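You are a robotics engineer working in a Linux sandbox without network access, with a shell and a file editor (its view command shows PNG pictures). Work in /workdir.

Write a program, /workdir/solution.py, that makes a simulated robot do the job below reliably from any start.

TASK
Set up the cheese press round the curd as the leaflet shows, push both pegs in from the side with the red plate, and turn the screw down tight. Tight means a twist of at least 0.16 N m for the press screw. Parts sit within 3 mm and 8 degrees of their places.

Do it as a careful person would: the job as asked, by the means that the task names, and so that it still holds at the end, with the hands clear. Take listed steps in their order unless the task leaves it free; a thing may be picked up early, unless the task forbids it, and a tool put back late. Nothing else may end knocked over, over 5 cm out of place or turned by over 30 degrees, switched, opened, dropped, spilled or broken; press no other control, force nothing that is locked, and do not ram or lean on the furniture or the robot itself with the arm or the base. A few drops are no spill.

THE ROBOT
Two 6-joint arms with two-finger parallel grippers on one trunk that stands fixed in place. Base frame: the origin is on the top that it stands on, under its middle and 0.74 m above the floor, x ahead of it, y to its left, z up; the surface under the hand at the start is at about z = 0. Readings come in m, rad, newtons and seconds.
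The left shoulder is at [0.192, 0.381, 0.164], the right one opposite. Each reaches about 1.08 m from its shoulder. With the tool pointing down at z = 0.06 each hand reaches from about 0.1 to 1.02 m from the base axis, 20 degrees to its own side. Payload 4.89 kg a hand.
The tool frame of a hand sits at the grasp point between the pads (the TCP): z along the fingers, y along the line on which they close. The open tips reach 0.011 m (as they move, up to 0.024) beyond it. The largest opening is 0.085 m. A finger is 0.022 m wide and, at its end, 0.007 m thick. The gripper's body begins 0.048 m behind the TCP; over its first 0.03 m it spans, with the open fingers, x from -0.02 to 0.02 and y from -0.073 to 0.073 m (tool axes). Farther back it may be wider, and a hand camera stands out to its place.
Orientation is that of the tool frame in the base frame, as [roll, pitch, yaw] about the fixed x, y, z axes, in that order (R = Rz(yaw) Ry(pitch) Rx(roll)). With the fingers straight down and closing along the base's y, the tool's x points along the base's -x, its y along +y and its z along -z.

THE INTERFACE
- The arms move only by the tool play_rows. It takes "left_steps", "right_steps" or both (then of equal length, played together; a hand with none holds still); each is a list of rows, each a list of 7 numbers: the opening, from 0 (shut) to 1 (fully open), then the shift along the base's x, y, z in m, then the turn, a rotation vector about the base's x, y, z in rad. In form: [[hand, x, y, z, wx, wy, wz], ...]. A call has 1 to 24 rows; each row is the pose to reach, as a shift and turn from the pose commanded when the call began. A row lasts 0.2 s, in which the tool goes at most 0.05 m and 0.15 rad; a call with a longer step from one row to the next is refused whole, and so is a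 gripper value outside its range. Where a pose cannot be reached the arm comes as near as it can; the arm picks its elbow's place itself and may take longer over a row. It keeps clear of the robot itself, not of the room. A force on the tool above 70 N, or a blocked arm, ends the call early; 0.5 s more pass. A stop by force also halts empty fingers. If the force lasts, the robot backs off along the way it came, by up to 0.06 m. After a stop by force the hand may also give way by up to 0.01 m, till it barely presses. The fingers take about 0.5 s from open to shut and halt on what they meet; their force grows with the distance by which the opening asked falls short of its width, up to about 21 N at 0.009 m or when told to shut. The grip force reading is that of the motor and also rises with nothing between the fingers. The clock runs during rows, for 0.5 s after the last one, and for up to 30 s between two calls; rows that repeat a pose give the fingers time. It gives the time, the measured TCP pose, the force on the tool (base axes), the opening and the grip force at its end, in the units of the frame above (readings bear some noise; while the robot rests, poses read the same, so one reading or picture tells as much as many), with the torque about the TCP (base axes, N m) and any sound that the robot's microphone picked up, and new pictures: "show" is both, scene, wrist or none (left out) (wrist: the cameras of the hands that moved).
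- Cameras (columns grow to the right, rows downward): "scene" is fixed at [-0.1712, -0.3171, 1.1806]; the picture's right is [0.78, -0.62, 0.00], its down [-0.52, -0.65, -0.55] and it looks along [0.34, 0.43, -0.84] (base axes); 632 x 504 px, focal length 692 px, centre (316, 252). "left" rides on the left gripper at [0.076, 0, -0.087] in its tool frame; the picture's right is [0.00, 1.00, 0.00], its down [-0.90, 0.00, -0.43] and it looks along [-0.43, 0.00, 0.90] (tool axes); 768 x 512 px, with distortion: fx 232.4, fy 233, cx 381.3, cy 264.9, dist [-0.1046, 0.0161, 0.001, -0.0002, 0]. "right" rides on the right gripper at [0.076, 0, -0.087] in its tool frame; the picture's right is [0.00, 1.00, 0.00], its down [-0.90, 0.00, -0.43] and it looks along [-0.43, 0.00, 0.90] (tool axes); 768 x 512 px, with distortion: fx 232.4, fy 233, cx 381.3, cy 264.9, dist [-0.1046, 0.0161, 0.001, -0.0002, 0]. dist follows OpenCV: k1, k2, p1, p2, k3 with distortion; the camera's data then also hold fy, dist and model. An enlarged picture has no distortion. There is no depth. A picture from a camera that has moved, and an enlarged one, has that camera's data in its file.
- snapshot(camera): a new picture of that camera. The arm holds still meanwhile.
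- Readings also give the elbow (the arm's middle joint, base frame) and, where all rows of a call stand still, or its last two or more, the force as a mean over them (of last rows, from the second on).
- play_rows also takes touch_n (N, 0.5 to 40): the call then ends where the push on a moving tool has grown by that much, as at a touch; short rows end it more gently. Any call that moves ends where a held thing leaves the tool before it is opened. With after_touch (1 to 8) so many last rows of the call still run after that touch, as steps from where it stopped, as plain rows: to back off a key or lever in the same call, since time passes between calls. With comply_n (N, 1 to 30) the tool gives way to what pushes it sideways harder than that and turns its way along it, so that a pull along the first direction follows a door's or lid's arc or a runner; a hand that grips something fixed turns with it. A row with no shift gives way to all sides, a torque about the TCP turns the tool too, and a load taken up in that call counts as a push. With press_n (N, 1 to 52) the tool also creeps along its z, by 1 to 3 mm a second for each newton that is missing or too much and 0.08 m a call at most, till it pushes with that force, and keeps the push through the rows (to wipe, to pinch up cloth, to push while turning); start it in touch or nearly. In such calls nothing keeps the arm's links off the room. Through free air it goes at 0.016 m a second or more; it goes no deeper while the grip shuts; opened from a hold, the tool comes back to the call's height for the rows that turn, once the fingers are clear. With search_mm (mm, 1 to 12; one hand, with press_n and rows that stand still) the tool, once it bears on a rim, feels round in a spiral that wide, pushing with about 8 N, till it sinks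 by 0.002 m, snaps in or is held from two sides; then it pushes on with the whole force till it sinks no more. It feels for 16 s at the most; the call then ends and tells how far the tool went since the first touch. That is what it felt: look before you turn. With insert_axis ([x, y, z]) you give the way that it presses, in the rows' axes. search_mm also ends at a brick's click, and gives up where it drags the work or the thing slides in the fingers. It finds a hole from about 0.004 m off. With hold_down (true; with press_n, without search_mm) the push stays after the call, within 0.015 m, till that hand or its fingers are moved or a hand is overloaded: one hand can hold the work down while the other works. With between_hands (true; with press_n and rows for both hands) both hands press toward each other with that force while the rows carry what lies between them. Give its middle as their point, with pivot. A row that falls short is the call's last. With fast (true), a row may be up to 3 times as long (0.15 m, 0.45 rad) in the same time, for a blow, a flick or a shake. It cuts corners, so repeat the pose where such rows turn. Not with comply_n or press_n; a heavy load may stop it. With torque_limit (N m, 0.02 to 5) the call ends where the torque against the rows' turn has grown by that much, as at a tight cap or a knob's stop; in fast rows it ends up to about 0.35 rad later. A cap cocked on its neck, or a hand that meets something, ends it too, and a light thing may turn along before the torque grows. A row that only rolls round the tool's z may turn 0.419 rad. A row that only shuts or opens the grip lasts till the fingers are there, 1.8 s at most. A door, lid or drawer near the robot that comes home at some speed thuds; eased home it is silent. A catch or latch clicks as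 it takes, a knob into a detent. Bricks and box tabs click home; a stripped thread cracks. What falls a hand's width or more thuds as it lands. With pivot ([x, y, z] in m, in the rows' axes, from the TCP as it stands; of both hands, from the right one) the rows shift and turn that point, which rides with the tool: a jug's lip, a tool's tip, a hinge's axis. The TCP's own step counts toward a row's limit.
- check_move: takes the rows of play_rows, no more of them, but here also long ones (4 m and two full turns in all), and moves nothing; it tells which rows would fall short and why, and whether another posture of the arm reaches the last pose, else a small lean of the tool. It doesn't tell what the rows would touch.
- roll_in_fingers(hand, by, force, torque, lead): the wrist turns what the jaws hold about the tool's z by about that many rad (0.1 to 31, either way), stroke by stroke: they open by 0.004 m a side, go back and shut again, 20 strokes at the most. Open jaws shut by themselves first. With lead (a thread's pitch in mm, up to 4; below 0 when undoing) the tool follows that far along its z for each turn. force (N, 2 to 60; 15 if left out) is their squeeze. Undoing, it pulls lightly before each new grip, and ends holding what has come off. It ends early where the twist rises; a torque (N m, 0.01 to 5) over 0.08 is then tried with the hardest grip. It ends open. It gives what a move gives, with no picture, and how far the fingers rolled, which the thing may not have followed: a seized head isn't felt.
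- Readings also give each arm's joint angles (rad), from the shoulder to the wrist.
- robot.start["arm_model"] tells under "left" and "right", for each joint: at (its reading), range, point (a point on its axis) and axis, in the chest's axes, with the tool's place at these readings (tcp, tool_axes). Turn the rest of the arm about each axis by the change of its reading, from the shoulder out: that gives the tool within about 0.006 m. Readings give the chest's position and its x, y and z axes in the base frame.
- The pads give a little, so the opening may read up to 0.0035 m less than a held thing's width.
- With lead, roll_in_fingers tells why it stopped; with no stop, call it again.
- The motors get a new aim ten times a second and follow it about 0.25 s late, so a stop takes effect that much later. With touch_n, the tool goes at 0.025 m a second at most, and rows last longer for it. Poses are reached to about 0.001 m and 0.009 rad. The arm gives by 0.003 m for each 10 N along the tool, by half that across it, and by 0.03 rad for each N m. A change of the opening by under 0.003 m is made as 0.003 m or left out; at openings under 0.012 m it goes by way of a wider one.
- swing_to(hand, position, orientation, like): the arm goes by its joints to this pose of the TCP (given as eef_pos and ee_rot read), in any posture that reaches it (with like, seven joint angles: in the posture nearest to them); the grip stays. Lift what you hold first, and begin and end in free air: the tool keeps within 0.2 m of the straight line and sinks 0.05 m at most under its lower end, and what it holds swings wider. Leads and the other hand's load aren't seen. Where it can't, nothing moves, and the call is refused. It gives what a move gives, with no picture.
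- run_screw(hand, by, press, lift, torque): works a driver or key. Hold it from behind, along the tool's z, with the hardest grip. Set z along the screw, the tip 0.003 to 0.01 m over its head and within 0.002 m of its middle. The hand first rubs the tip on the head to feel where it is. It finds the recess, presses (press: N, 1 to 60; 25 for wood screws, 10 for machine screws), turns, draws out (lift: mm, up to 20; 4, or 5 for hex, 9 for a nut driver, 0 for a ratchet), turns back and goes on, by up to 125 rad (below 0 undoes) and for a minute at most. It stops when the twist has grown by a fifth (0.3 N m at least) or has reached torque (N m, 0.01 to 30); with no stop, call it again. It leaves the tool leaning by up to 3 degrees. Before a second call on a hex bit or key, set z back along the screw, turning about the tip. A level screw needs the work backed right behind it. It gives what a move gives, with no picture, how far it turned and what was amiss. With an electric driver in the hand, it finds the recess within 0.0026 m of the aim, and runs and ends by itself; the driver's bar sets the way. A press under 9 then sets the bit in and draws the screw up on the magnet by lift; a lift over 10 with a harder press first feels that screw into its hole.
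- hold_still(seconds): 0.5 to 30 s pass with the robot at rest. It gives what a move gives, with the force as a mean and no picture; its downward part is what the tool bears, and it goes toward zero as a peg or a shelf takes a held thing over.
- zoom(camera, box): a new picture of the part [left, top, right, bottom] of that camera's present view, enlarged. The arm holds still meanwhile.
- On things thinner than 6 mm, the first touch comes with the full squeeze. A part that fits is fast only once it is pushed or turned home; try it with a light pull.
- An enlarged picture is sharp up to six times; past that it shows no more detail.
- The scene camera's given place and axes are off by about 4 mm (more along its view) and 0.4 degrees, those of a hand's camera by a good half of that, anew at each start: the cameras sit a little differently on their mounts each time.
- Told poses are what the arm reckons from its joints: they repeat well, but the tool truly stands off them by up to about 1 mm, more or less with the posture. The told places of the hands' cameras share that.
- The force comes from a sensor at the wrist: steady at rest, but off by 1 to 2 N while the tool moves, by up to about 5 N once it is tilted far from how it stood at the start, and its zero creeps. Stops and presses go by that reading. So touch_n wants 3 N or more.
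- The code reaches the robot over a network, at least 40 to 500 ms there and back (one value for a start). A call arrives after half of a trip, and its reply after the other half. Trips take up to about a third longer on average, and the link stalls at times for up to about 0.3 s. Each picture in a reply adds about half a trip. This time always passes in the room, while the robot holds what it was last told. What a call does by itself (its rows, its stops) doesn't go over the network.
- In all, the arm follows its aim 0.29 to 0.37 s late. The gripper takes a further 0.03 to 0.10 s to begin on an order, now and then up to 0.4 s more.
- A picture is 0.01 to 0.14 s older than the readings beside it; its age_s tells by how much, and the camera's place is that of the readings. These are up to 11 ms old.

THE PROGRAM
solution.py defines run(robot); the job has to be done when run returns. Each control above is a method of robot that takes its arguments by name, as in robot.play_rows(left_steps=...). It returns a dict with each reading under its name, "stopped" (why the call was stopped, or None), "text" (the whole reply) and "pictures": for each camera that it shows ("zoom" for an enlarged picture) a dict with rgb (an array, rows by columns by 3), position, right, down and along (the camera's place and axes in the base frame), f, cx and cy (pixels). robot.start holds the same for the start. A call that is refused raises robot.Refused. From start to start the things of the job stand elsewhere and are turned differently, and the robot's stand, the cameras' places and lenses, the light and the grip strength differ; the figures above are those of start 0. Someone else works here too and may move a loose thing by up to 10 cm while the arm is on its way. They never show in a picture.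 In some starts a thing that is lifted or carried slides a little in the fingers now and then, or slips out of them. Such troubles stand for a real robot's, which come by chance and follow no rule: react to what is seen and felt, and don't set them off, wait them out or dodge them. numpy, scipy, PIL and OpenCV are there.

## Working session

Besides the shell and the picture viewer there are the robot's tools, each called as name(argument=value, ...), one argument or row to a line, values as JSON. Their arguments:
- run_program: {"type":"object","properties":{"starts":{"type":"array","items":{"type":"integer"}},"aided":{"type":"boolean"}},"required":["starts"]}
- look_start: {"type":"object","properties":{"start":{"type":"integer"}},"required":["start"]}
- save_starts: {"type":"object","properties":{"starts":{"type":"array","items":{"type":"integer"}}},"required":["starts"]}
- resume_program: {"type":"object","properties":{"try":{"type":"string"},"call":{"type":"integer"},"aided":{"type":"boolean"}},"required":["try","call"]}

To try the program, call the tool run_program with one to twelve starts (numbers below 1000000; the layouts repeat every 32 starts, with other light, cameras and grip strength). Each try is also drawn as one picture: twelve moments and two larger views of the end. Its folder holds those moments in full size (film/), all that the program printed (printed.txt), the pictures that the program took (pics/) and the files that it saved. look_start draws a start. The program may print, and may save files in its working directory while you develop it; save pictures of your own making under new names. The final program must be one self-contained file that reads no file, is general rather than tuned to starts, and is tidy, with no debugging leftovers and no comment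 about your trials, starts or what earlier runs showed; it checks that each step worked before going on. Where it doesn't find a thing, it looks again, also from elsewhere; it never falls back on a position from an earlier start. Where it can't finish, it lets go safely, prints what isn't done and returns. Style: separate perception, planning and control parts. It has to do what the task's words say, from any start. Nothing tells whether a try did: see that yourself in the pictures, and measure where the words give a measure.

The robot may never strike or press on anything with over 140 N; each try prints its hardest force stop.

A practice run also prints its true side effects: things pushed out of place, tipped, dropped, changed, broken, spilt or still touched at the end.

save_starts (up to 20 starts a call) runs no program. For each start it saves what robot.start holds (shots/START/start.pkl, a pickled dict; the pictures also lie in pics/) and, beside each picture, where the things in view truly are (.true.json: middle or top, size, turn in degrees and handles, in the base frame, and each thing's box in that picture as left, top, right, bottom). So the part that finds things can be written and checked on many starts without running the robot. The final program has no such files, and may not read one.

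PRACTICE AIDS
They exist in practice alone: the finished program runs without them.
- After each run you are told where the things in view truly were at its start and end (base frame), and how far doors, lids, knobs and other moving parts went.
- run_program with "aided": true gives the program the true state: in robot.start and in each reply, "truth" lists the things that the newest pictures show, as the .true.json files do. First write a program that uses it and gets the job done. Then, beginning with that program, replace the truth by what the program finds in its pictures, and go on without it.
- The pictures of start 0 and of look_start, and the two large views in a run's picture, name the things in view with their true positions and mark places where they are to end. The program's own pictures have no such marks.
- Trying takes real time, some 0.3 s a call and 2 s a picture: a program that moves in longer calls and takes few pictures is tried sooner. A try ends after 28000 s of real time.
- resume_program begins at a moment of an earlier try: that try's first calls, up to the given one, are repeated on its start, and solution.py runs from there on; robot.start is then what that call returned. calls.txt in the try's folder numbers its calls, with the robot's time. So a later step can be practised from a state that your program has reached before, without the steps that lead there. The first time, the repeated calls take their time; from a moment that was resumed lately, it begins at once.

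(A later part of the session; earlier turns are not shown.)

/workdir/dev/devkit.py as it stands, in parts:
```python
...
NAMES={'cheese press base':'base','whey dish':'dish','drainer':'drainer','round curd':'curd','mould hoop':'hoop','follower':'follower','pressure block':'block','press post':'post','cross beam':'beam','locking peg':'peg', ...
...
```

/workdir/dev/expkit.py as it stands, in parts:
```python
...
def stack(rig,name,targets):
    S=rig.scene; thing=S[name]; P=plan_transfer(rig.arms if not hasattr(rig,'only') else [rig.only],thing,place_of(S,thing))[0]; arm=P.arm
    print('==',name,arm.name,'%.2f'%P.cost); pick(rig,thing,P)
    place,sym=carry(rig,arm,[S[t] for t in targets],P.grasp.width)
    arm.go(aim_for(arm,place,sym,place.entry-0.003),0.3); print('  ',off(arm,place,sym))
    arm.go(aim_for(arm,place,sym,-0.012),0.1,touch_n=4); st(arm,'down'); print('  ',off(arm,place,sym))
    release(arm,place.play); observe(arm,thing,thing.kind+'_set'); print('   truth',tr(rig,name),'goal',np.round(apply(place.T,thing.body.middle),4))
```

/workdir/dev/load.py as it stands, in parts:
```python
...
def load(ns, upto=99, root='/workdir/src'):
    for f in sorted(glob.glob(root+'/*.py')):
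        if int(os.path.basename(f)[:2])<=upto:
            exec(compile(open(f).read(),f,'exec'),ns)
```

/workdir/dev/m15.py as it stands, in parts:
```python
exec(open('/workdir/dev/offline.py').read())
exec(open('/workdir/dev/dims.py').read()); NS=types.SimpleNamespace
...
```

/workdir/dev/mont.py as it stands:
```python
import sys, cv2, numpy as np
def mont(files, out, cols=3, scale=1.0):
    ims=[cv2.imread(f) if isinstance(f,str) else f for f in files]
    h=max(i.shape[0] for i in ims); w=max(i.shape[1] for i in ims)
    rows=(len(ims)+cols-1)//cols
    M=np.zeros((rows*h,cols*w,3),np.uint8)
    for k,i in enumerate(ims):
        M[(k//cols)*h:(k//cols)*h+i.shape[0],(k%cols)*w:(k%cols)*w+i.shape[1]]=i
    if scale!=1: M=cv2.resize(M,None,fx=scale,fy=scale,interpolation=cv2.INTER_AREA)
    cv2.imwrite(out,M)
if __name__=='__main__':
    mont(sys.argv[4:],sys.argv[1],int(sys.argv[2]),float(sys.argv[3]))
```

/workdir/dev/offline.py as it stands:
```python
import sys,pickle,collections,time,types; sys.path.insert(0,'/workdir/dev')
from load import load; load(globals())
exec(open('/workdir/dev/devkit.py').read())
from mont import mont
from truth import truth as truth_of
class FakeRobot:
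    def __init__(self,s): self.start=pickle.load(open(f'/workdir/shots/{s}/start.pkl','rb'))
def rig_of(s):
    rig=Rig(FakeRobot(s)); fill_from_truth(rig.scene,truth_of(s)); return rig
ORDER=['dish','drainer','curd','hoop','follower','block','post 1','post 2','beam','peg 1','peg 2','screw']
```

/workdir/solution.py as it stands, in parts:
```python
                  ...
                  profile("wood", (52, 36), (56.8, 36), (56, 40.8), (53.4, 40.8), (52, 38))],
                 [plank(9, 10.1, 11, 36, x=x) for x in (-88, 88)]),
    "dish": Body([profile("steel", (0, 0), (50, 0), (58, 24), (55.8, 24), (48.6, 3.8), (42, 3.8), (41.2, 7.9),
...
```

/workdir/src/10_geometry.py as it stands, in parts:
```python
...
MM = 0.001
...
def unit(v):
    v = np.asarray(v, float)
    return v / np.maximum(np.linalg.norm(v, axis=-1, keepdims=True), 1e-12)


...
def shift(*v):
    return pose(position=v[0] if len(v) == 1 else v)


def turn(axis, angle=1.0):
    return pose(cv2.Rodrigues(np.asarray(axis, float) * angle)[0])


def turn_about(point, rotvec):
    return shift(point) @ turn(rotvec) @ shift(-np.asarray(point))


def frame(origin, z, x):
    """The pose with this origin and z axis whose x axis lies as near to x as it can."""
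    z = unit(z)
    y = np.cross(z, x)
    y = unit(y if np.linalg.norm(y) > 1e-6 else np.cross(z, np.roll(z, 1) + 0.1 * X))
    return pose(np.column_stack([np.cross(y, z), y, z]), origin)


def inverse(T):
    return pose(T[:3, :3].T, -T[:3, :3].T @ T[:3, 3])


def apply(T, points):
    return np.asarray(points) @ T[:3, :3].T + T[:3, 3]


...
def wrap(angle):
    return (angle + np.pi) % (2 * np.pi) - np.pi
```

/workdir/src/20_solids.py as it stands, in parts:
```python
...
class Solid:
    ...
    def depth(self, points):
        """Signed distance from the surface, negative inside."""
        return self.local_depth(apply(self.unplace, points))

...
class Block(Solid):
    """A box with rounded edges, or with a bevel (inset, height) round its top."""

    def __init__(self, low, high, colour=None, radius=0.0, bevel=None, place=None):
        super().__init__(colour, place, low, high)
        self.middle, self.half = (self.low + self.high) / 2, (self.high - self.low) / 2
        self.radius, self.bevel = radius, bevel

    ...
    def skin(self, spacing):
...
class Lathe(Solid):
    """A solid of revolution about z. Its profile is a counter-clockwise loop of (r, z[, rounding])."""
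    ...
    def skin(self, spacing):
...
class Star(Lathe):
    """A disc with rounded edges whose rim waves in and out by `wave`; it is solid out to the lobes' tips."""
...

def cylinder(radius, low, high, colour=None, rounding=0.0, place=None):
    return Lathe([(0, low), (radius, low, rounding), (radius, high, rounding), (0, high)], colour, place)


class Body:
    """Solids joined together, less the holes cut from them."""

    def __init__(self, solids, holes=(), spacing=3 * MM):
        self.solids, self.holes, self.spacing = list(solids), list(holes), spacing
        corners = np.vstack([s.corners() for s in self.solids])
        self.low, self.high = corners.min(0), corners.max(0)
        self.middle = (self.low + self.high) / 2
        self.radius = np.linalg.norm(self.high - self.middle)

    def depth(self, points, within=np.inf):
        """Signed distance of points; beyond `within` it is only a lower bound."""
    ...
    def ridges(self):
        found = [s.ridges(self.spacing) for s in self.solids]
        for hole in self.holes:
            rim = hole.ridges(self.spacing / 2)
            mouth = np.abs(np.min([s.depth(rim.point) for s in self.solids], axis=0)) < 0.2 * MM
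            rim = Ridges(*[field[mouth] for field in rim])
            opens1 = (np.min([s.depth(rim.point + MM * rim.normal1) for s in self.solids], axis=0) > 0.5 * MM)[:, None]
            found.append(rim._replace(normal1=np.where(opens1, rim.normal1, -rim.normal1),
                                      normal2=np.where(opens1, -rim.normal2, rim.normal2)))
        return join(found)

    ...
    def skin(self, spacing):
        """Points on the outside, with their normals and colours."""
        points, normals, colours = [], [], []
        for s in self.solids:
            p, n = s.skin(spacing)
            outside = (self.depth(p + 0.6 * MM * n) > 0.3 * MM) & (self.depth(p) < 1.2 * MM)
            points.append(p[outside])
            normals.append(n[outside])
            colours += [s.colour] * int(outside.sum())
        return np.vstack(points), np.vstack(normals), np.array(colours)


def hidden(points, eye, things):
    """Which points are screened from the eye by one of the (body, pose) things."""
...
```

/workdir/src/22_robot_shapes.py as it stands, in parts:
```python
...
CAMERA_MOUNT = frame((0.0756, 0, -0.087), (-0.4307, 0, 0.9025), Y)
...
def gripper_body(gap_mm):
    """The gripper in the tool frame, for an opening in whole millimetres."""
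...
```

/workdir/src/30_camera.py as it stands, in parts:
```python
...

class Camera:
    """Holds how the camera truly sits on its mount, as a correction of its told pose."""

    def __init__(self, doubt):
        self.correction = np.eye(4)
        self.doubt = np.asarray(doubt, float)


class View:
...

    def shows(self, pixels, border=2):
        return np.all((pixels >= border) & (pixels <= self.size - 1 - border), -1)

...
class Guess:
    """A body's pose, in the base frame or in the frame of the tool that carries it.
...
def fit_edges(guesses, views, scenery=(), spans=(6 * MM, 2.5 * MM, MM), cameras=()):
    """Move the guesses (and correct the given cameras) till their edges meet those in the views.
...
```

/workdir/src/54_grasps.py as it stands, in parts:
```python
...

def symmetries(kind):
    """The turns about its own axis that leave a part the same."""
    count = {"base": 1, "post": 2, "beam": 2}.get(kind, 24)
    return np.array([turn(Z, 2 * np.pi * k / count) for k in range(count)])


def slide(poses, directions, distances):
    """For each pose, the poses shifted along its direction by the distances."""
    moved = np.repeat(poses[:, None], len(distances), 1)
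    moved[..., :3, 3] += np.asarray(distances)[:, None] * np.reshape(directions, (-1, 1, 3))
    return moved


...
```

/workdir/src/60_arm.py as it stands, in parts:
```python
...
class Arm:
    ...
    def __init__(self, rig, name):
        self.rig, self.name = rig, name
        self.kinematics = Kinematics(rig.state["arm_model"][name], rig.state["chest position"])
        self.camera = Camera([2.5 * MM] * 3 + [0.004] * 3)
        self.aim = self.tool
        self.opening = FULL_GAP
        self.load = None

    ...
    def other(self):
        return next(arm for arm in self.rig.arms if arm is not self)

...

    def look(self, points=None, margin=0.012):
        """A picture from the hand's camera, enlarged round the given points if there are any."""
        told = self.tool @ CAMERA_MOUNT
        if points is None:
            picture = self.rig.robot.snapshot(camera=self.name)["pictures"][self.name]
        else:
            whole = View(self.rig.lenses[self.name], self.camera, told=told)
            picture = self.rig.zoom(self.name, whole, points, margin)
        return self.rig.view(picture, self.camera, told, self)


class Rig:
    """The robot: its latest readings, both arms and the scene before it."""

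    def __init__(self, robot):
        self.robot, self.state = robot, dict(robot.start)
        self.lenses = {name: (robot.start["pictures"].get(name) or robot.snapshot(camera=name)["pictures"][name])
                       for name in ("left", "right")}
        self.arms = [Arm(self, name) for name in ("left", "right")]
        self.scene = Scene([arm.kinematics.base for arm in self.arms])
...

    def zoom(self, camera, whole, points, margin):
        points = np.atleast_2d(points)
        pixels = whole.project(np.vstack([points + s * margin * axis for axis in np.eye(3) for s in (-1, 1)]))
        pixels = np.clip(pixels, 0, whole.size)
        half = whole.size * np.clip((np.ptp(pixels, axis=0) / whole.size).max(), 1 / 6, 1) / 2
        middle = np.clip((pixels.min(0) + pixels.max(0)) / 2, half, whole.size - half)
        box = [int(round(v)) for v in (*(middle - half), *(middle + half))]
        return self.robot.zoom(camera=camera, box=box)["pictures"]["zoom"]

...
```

View /workdir/viz/a.png

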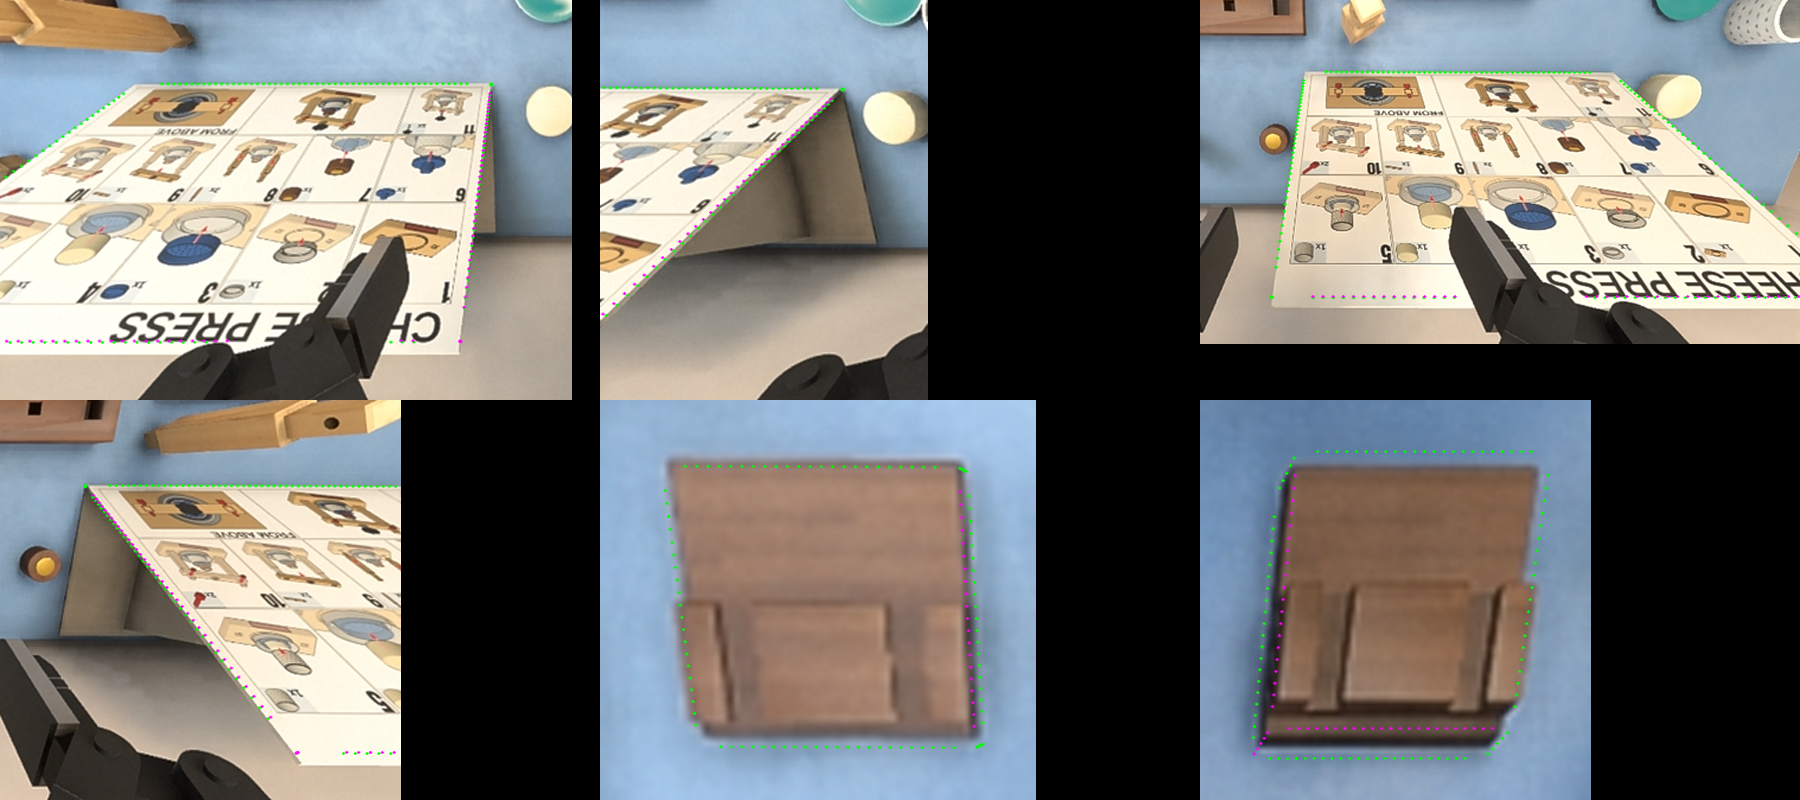

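```bash
cd /workdir && cat > src/24_parts.py <<'E'
# ======================================================================================
# The kit: each part's shape in millimetres, with z up as it stands in the finished press
# ======================================================================================


def profile(colour, *vertices, place=None):
    return Lathe([tuple(MM * v for v in vertex) for vertex in vertices], colour, place)


def plank(half_x, half_y, low, high, colour="wood", x=0.0, y=0.0, radius=0.0, bevel=None, place=None):
    return Block(MM * np.array([x - half_x, y - half_y, low]), MM * np.array([x + half_x, y + half_y, high]),
                 colour, MM * radius, bevel and tuple(MM * v for v in bevel), place)


def tipped(degrees, axis=X):
    return turn(axis, np.radians(degrees))


BASE_TOP, POST_SPAN = 0.036, 0.088
POST_FOOT, POST_SHOULDER, POST_HOLE = 0.024, 0.143, 0.171
BEAM_SIDE, PEG_SHAFT, PEG_LENGTH = 0.018, 0.045, 0.061
SCREW_KNOB, SCREW_PITCH = 0.08, 1.75 * MM

BODIES = {
    "base": Body([plank(118, 68, 0, 36, radius=3), plank(40, 0.4, 6, 30, "red", y=-68),
                  profile("wood", (52, 36), (56.8, 36), (56, 40.8), (53.4, 40.8), (52, 38))],
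                 [plank(9, 10.1, 11, 36, x=x) for x in (-88, 88)]),
    "dish": Body([profile("steel", (0, 0), (50, 0), (58, 24), (55.8, 24), (48.6, 3.8), (42, 3.8), (41.2, 7.9),
                          (39.8, 7.9), (38.8, 3.8), (0, 3.8))]),
    "drainer": Body([profile("blue", (0, 0), (38, 0), (38, 18), (35.3, 18), (34.1, 16), (34.1, 5), (0, 5))]),
    "curd": Body([profile("cream", (0, 0), (28, 0, 3.9), (28, 36, 3.9), (0, 36))]),
    "hoop": Body([profile("white", (29.8, 0), (33.4, 0), (33.4, 51.8, 0.8), (29.8, 51.8))]),
    "follower": Body([profile("blue", (0, 0), (29.4, 0), (29.4, 10), (11, 10), (11, 30.5), (9.6, 33), (0, 33))]),
    "block": Body([profile("brown", (0, 11.7), (11.5, 11.7), (12, 0), (20, 0), (19.7, 24, 2.5), (0, 24)),
                   profile("brass", (0, 24), (11, 24), (11, 25.6), (0, 25.6))]),
    "post": Body([plank(14, 15, 24, 143, radius=2), plank(8.7, 9.8, 0, 24), plank(9, 10, 143, 191, bevel=(1.9, 2.4))],
                 [profile(None, (0, -10), (4.1, -10), (4.1, 10), (0, 10), place=shift(POST_HOLE * Z) @ tipped(90))]),
    "beam": Body([plank(112, 18, 0, 23.5, radius=2),
                  profile("brass", (6.4, 23.5), (14, 23.5), (14, 28.2), (7.8, 28.2), (6.4, 26.2))],
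                 [plank(9.3, 10.3, 0, 23.5, x=x) for x in (-88, 88)]
                 + [profile(None, (0, -1), (6.3, -1), (6.3, 30), (0, 30))]),
    "peg": Body([profile("red", (0, 0), (2.1, 0), (3.8, 4.8), (3.8, 45), (7.8, 45), (7.8, 60.8, 1.2), (0, 60.8))],
                spacing=1.5 * MM),
    "screw": Body([profile("steel", (0, 0), (5, 0), (5, 3), (5.9, 4), (5.9, 62), (0, 62)),
                   profile("black", (0, 62), (9.8, 62), (9.8, 72.5), (0, 72.5)),
                   Star(25.9 * MM, 72.5 * MM, 87.5 * MM, 2 * MM, 6, 2.4 * MM, "black")], spacing=2 * MM),
    "leaflet": Body([plank(210, 152, -1, 0, "paper", y=152, place=shift(-0.0965 * Y) @ tipped(60.6)),
                     plank(210, 96, 0, 1, None), plank(210, 0.5, 0, 230, None, y=45)], spacing=10 * MM),
    "holder": Body([plank(88, 32, 0, 34, "brown", radius=2)], spacing=5 * MM),
    "rest": Body([plank(34, 30, 0, 5, "brown"), plank(34, 14, 5, 14, "brown", y=10)]),
    "saucer": Body([profile("green", (0, 0), (44, 0), (45.5, 8), (0, 8))]),
}

# How many equal turns about z leave a thing the same; the others are round.
FOLDS = {"base": 1, "post": 2, "beam": 2, "leaflet": 1, "holder": 2, "rest": 1}

# The ways in which a thing can rest besides upright.
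TOPPLED = {"drainer": [tipped(180)], "curd": [tipped(90)], "hoop": [tipped(90)], "block": [tipped(90), tipped(180)],
           "follower": [tipped(132), tipped(180)], "post": [tipped(90), tipped(90, Y)], "beam": [tipped(90)],
           "peg": [tipped(83.5), tipped(180)], "screw": [tipped(74.5), tipped(180)]}


@lru_cache(None)
def skin_of(kind):
    """Points on a thing's outside, with their normals and colours."""
    body = BODIES[kind]
    return body.skin(np.clip(body.radius / 14, 2 * MM, 20 * MM))


def lowest_point(kind, T):
    body = BODIES[kind]
    ridges = body.ridges
    return (apply(T, ridges.point)[:, 2] - ridges.radius).min()


@lru_cache(None)
def rests_of(kind):
    """The poses in which a thing rests on the plane z = 0 with its middle over the origin."""
    centred = [R @ shift(-BODIES[kind].middle) for R in [np.eye(4)] + TOPPLED.get(kind, [])]
    return [shift(-lowest_point(kind, T) * Z) @ T for T in centred]


def symmetries(kind):
    """The turns that leave a thing the same."""
    count = FOLDS.get(kind, 24)
    turns = [turn(Z, 2 * np.pi * k / count) for k in range(count)]
    if kind in ("curd", "hoop"):
        turns += [T @ turn_about(BODIES[kind].middle, np.pi * X) for T in turns]
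    return np.array(turns)
E
python - <<'E'
p='/workdir/src/30_camera.py'; s=open(p).read()
i=s.index('class Camera:'); j=s.index('    def shows(')
s=s[:i]+'''# Ranges of warmth, greenness and brightness, as logarithms relative to the table's colour.
COLOURS = {"table": ((-0.14, 0.17), (-0.05, 0.05), (-1.0, 0.6)), "blue": ((-2, -0.14), (-0.12, 0.06), (-3, 1)),
           "green": ((-2, 0.1), (0.12, 1), (-2, 1)), "red": ((0.3, 3), (-1, -0.13), (-2, 1)),
           "wood": ((0.48, 1.3), (0.0, 0.17), (-1.0, 1)), "brass": ((0.35, 3), (0.0, 0.5), (-1.4, 1)),
           "brown": ((0.48, 1.4), (-0.12, -0.005), (-1.6, 0.1)), "cream": ((0.36, 0.72), (0.0, 0.09), (-0.6, 1)),
           "white": ((0.17, 0.5), (-0.04, 0.03), (-0.9, 1)), "paper": ((0.2, 0.7), (-0.04, 0.07), (-0.3, 1)),
           "steel": ((0.15, 0.62), (-0.045, 0.035), (-2, 1)), "black": ((-0.1, 0.58), (-0.08, 0.05), (-3, -0.55))}
COLOUR_SOFTNESS = (0.1, 0.025, 0.2)


def tints_of(rgb):
    r, g, b = np.moveaxis(np.log(np.asarray(rgb, np.float32) + 10), -1, 0)
    return np.stack([r - b, g - (r + b) / 2, (r + g + b) / 3], -1)


def likeness(tints, colour):
    """How well tints go with a colour, from 0 to 1."""
    (low, high), soft = np.float32(COLOURS[colour]).T, np.float32(COLOUR_SOFTNESS)
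    a, b, c = np.moveaxis(np.clip(np.minimum(tints - low, high - tints) / soft + 0.5, 0, 1), -1, 0)
    return a * b * c


class Camera:
    """How a camera truly sits on its mount, and the tint in which it shows the table."""

    def __init__(self):
        self.correction = np.eye(4)
        self.doubt = np.array([2.5 * MM] * 3 + [0.004] * 3)
        self.samples = []

    def learn_table(self, rgb):
        tints = tints_of(rgb[::6, ::6]).reshape(-1, 3)
        self.samples.append(tints[(tints[:, 0] < -0.1) & (tints[:, 2] > 4.2)])

    def table_tint(self, tints):
        """The table's tint in one picture, whose exposure is its own."""
        table = np.median(np.vstack(self.samples), 0)
        tints = tints[::4, ::4].reshape(-1, 3)
        alike = (np.abs(tints - table) < (0.08, 0.03, 0.8)).all(1)
        return np.float32([*table[:2], np.percentile(tints[alike, 2], 60) if alike.mean() > 0.03 else table[2]])


class View:
    """One undistorted picture with its camera, the tools' poses and the robot's shapes at that moment."""

    def __init__(self, picture, camera, told, tools, screens):
        self.rgb = np.ascontiguousarray(picture["rgb"], np.uint8)
        self.camera, self.told, self.tools, self.screens = camera, told, tools, screens
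        self.lens = np.array([[picture["f"], 0, picture["cx"] - 0.5], [0, picture["f"], picture["cy"] - 0.5], [0, 0, 1]])
        self.size = np.array(self.rgb.shape[1::-1])
        self.levels = {}

    @property
    def pose(self):
        return self.told @ self.camera.correction

    @property
    def eye(self):
        return self.pose[:3, 3]

    @cached_property
    def tints(self):
        tints = tints_of(cv2.GaussianBlur(self.rgb, (0, 0), 0.8))
        return tints - self.camera.table_tint(tints)

    @cached_property
    def unscreened(self):
        """A mask of the pixels that show no part of the robot."""
        columns, rows = np.meshgrid(*[np.arange(3.5, n, 8) for n in self.size])
        rays = unit(np.stack([columns, rows, 1 + 0 * rows], -1).reshape(-1, 3) @ (self.pose[:3, :3] @ np.linalg.inv(self.lens)).T)
        far = np.minimum(self.eye[2] / np.maximum(-rays[:, 2], 1e-3), 0.85)[:, None]
        robot = hidden(self.eye + far * rays, self.eye, self.screens) | hidden(self.eye + 0.16 * rays, self.eye, self.screens)
        robot = cv2.dilate(robot.reshape(rows.shape).astype(np.float32), np.ones((3, 3)))
        return 1 - cv2.resize(robot, tuple(self.size), interpolation=cv2.INTER_LINEAR).round()

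    def project(self, points):
        """Pixel positions of points; far outside the picture for those behind the camera."""
        p = apply(inverse(self.pose), points) @ self.lens.T
        return np.where(p[..., 2:] > 0.01, p[..., :2] / np.maximum(p[..., 2:], 0.01), -1e4)

'''+s[j:]
s+='''

def colour_votes(kind, T, view, scenery):
    """For the points of a thing's surface that a view should show: their colours, and how well the view agrees."""
    points, normals, colours = skin_of(kind)
    points, normals = apply(T, points), normals @ T[:3, :3].T
    pixels = view.project(points)
    shown = view.shows(pixels) & (np.sum(normals * unit(view.eye - points), 1) > 0.25) & colours.astype(bool)
    shown[shown] = ~hidden(points[shown] + MM * normals[shown], view.eye, [(BODIES[kind], T)] + scenery + view.screens)
    columns, rows = np.round(pixels[shown]).astype(int).T
    tints, colours = view.tints[rows, columns], colours[shown]
    votes = np.zeros(len(colours))
    for colour in set(colours):
        votes[colours == colour] = likeness(tints[colours == colour], colour)
    return colours, votes


def colour_match(kind, T, views, scenery):
    """The share of a thing's surface that has the right colour in the views."""
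    votes = np.concatenate([colour_votes(kind, T, view, scenery)[1] for view in views])
    return votes.sum() / (len(votes) + 2)
'''
open(p,'w').write(s)
p='/workdir/src/20_solids.py'; s=open(p).read()
s=s.replace('''        found = [s.ridges(self.spacing) for s in self.solids]
''','''        found = [s.ridges(self.spacing) for s in self.solids if s.colour]
''').replace("colour=None, radius=0.0, bevel","colour=\"black\", radius=0.0, bevel").replace('np.vstack(normals), np.array(colours)','np.vstack(normals), np.array(colours, object)')
s=s.replace('''def cylinder(radius, low, high, colour=None, rounding=0.0, place=None):
    return Lathe([(0, low), (radius, low, rounding), (radius, high, rounding), (0, high)], colour, place)


''','')
s=s.replace('''    """Solids joined together, less the holes cut from them."""''','''    """Solids joined together, less the holes cut from them; solids without a colour are not looked for."""''')
open(p,'w').write(s)
p='/workdir/src/24_parts.py'; s=open(p).read()
s=s.replace("plank(9, 10.1, 11, 36, x=x)","plank(9, 10.1, 11, 36, x=x)")
open(p,'w').write(s)
E
cat > src/34_finder.py <<'E'
# ======================================================================================
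# Perception: finding things on the table
# ======================================================================================

Sighting = namedtuple("Sighting", "kind T score")


class Layers:
    """Level slices of the space over a part of the table, coloured as the views show them."""

    CELL = 3 * MM

    def __init__(self, views, low, high):
        self.views, self.low = views, np.asarray(low, float)
        self.shape = tuple(np.ceil((high - self.low) / self.CELL).astype(int))
        self.pictures, self.sheets = {}, {}

    def summed(self, pictures, z):
        """One picture for each view, laid on the level z and added up."""
        cells = np.array([[0, self.CELL, self.low[0]], [self.CELL, 0, self.low[1]], [0, 0, z], [0, 0, 1]])
        return sum(cv2.warpPerspective(picture, view.lens @ inverse(view.pose)[:3] @ cells, self.shape[::-1],
                                       flags=cv2.INTER_LINEAR | cv2.WARP_INVERSE_MAP)
                   for view, picture in zip(self.views, pictures))

    def sheet(self, colour, level):
        """For each cell of a level: the share of the views that show this colour there."""
        if colour not in self.pictures:
            self.pictures[colour] = [view.unscreened * (likeness(view.tints, colour) if colour else 1) for view in self.views]
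        if (colour, level) not in self.sheets:
            total = self.summed(self.pictures[colour], level * self.CELL)
            self.sheets[colour, level] = (total / (self.sheet(None, level) + 0.2) if colour else total).astype(np.float16)
        return self.sheets[colour, level]

    def match(self, template, cells, yaw):
        """How well a template fits with its middle over each of the cells."""
        points, colours, weights = template
        steps = np.round(apply(turn(Z, yaw), points) / self.CELL).astype(int)
        score = np.zeros(len(cells[0]), np.float32)
        for (i, j, level), colour, weight in zip(steps, colours, weights):
            flat = (cells[0] + i) * self.shape[1] + cells[1] + j
            score += np.float32(weight) * self.sheet(colour, level).take(flat, mode="clip")
        return score


def template_of(kind, rest):
    """Points that should show the thing's colours (weights over 0) and points beside it that should not."""
    points, normals, colours = (a[skin_of(kind)[2].astype(bool)] for a in skin_of(kind))
    reach = np.clip(BODIES[kind].radius / 8, 6 * MM, 0.02)
    inside, beside = apply(rest, points - MM * normals), apply(rest, points + reach * normals)
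    upward = normals @ rest[2, :3]
    clear = (np.abs(upward) < 0.5) & (BODIES[kind].depth(points + reach * normals) > 0.7 * reach)
    groups = [(inside, np.flatnonzero(upward > -0.5), 1.0), (beside, np.flatnonzero(clear), -0.7)]
    rng = np.random.default_rng(0)
    groups = [(p, rng.permutation(chosen)[:60], weight) for p, chosen, weight in groups]
    return (np.vstack([p[chosen] for p, chosen, _ in groups]), np.concatenate([colours[chosen] for _, chosen, _ in groups]),
            np.concatenate([np.full(len(chosen), weight / max(len(chosen), 1)) for _, chosen, weight in groups]))


def candidates(layers, kind, rest, count):
    """The poses of this way of resting that go best with the colours, as (score, pose)."""
    body, template = BODIES[kind], template_of(kind, rest)
    points, colours, weights = template
    k = np.argmin(np.hypot(points[:, 0], points[:, 1]) + (weights < 0))
    spread_by = int(np.hypot(*points[k, :2]) / layers.CELL) + 1
    likely = ndimage.maximum_filter(layers.sheet(colours[k], round(points[k, 2] / layers.CELL)) > 0.45, 2 * spread_by + 1)
    stride = max(1, int(body.radius / 0.06))
    cells = tuple(stride * c for c in np.nonzero(likely[::stride, ::stride]))
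    if not len(cells[0]):
        return []
    upright = abs(rest[2, 2]) > 0.99
    span = 2 * np.pi / (FOLDS.get(kind, np.inf) if upright else 1)
    width = np.hypot(points[:, 0], points[:, 1]).max()
    yaws = np.linspace(0, span, max(1, int(span * width / (2.2 * stride * layers.CELL))), endpoint=False)
    scores = np.array([layers.match(template, cells, yaw) for yaw in yaws])
    places = np.column_stack(cells) * layers.CELL + layers.low
    found = []
    while len(found) < count and scores.max() > 0.2:
        a, c = np.unravel_index(np.argmax(scores), scores.shape)
        found.append((float(scores[a, c]), shift(*places[c], 0) @ turn(Z, yaws[a]) @ rest))
        alike = np.abs(wrap(yaws - yaws[a])) < (2.2 if not upright or kind in ("base", "rest") else 4)
        scores[np.ix_(alike, np.linalg.norm(places - places[c], axis=1) < 0.7 * width + 0.01)] = 0
    return found


def resting_guess(kind, T, spread=0.01, give=1.0):
    """A guess that a thing is about here and rests as it does now; `give` loosens its height and lean."""
    body, axis = BODIES[kind], T[:3, 2]
    middle = apply(T, body.middle)
    if abs(axis[2]) > 0.9:
        spin = 1e-4 if kind not in FOLDS and kind != "screw" else 0.2
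        return Guess(body, T, [spread, spread, 0.7 * MM * give, 0.004 * give, 0.004 * give, spin],
                     shift(*middle[:2], lowest_point(kind, T)))
    roll = 0.3 if kind == "screw" else 0.004 * give
    return Guess(body, T, [0.7 * MM * give, spread, spread, 0.2, 0.008 * give, roll], frame(middle, axis, Z))


def nearest_views(views, point, count):
    """The views that show a point best."""
    def merit(view):
        pixel = view.project(point)
        if not view.shows(pixel, 10) or not view.unscreened[int(pixel[1]), int(pixel[0])]:
            return 0.0
        return view.lens[0, 0] / np.linalg.norm(view.eye - point)

    return sorted((view for view in views if merit(view)), key=merit, reverse=True)[:count]


def settle(kind, T, views, scenery, spread=0.01, give=1.0, spans=(7 * MM, 3 * MM, 1.5 * MM)):
    """Fits a thing to the views from a rough pose; the score tells how well its edges and colours then agree."""
    if not views:
        return Sighting(kind, T, 0.0)
    guess = resting_guess(kind, T, spread, give)
    fit_edges([guess], views, scenery, spans)
    return Sighting(kind, guess.T, guess.support * colour_match(kind, guess.T, views, scenery) ** 0.5)


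def overlap(a, b):
    """Whether two sighted things would stand in each other."""
    def share(p, q):
        points = apply(inverse(q.T) @ p.T, skin_of(p.kind)[0] - MM * skin_of(p.kind)[1])
        return np.mean(BODIES[q.kind].depth(points, MM) < 0)

    return max(share(a, b), share(b, a)) > 0.06


def find_things(views, wanted, known, low, high):
    """Looks for things of the wanted kinds within a rectangle; `known` holds the sightings of others."""
    layers = Layers(views, low, high)
    rough = [(score, kind, T) for kind in set(wanted) for rest in rests_of(kind)
             for score, T in candidates(layers, kind, rest, wanted.count(kind) + 2)]
    rough.sort(key=lambda entry: -entry[0])
    return rough
E
cat > dev/surv.py <<'E'
exec(open('/workdir/dev/offline.py').read())
SURV=(1,2,4,6,7,9,12,15,16,17,18,19)
ALL={**NAMES,'leaflet':'leaflet','post holder':'holder','peg rest':'rest','curd saucer':'saucer'}
def survey_of(s,run=None):
    out,tr=pickle.load(open(f'/workdir/runs/{run or "022_start%d"%s}/survey.pkl','rb')); rig=Rig(FakeRobot(s%32 if s%32<20 else 0)); views=[]
    for o in out:
        rig.state=o['state']; arm=[a for a in rig.arms if a.name==o['arm']][0]
        arm.camera.learn_table(o['picture']['rgb']); views.append(arm.view(o['picture']))
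    T=[]
    for t in tr+(truth_of(s%32) if s%32<20 else []):
        if not any(u['name']==t['name'] and np.linalg.norm(np.subtract(u['centre'],t['centre']))<0.01 for u in T): T.append(t)
    return rig,views,T
E
python - <<'E'
p='/workdir/src/60_arm.py'; s=open(p).read()
s=s.replace("Camera([2.5 * MM] * 3 + [0.004] * 3)","Camera()")
i=s.index('    def look(self'); j=s.index('class Rig:')
s=s[:i]+'''    def view(self, picture):
        screens = [(capsule, np.eye(4)) for capsule in self.rig.scene.stand]
        for arm in self.rig.arms:
            capsules = arm.capsules()
            screens += [(capsule, np.eye(4)) for capsule in (capsules[:4] if arm is self else capsules[:8] + capsules[10:])]
            screens.append((gripper_body(round(arm.gap / MM)), arm.tool))
        return View(picture, self.camera, self.tool @ CAMERA_MOUNT, {arm.name: arm.tool for arm in self.rig.arms}, screens)


'''+s[j:]
s=s[:s.index('    def zoom(self')]
open(p,'w').write(s)
p='/workdir/src/54_grasps.py'; s=open(p).read()
i=s.index('def symmetries'); j=s.index('def slide'); s=s[:i]+s[j:]
open(p,'w').write(s)
E
cat > dev/t.py <<'E'
exec(open('/workdir/dev/surv.py').read())
W=[ALL[n] for n in ALL]+['post','peg','leaflet']
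for s in (9,17):
    rig,views,tr=survey_of(s); t0=time.time()
    [v.unscreened for v in views]; print('masks',time.time()-t0)
    rough=find_things(views,W,[],np.array([-0.08,-0.85]),np.array([0.74,0.85])); print(time.time()-t0)
    for kind in sorted(set(W)):
        c=[t['centre'] for t in tr if ALL.get(t['name'])==kind]
        print(kind,*[f"{sc:.2f}/{min([np.linalg.norm(apply(T,BODIES[k].middle)-x) for x in c]+[0.999])*1000:.0f}" for sc,k,T in rough if k==kind])
mont([(v.rgb[...,::-1]*(0.3+0.7*v.unscreened[...,None])).astype(np.uint8) for v in views[0:14:3]]+[(likeness(views[1].tints,'table')[...,None]*np.ones(3)*255).astype(np.uint8)],'/workdir/viz/a.png',3,0.7)
E
python dev/t.py
```

```text
masks 1.3748762607574463
26.51431918144226
base 0.79/6 0.75/3 0.57/781
beam 0.73/7 0.71/4 0.68/33 0.65/161 0.58/101 0.57/863
block 0.58/1 0.52/290 0.51/318 0.50/288 0.47/2 0.45/264 0.44/137 0.30/389 0.28/331
curd 0.57/5 0.49/547 0.47/488 0.46/489 0.40/498 0.38/589
dish 0.55/4 0.39/815 0.38/656
drainer 0.62/4 0.57/4 0.37/633 0.32/639 0.22/45
follower 0.50/3 0.40/13 0.39/619 0.36/12 0.35/601 0.34/16 0.32/643 0.31/620 0.29/637
holder 0.71/4 0.46/84 0.38/410
hoop 0.47/4 0.45/954 0.43/999 0.43/423 0.36/999 0.36/989
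leaflet 0.36/205 0.35/119 0.34/257 0.34/71
peg 0.86/4 0.77/3 0.63/6 0.56/7 0.48/203 0.32/536 0.29/537 0.26/556 0.25/557 0.23/603 0.22/576
post 0.73/11 0.72/11 0.71/155 0.70/12 0.70/189 0.69/198 0.69/11 0.67/189 0.61/1 0.54/999 0.54/999 0.53/999
rest 0.65/3 0.63/4 0.49/212
saucer 0.82/999 0.27/999
screw 0.54/4 0.35/626 0.31/49 0.22/420 0.21/598
masks 1.0809972286224365
23.809470891952515
base 0.81/4 0.80/4 0.47/115
beam 0.72/4 0.71/4 0.71/7 0.59/192 0.55/104 0.54/193
block 0.56/700 0.50/210 0.49/366 0.43/380 0.41/452 0.39/185 0.31/4 0.30/703 0.30/537
curd 0.55/2 0.44/12 0.43/11 0.33/999 0.32/117 0.29/999
dish 0.59/4 0.42/681 0.38/683
drainer 0.67/4 0.63/4 0.42/575 0.38/575 0.24/39 0.21/38
follower 0.61/2 0.52/21 0.43/26 0.43/590 0.43/24 0.40/586 0.40/574 0.33/583 0.33/552
holder 0.62/0 0.43/84 0.33/999
hoop 0.47/2 0.47/876 0.46/999 0.44/327 0.36/999 0.35/967
leaflet 0.36/746 0.35/504 0.34/717 0.34/281
peg 0.74/2 0.72/3 0.57/2 0.53/3 0.45/172 0.22/37 0.22/178
post 0.75/273 0.74/282 0.68/279 0.67/272 0.60/2 0.60/719 0.59/710 0.58/133 0.57/665 0.54/2 0.36/918 0.35/999
rest 0.67/5 0.64/4 0.45/211
saucer 0.90/999 0.26/999 0.21/999
screw 0.42/3 0.34/620 0.27/570 0.25/574 0.24/555 0.22/592 0.21/769
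```

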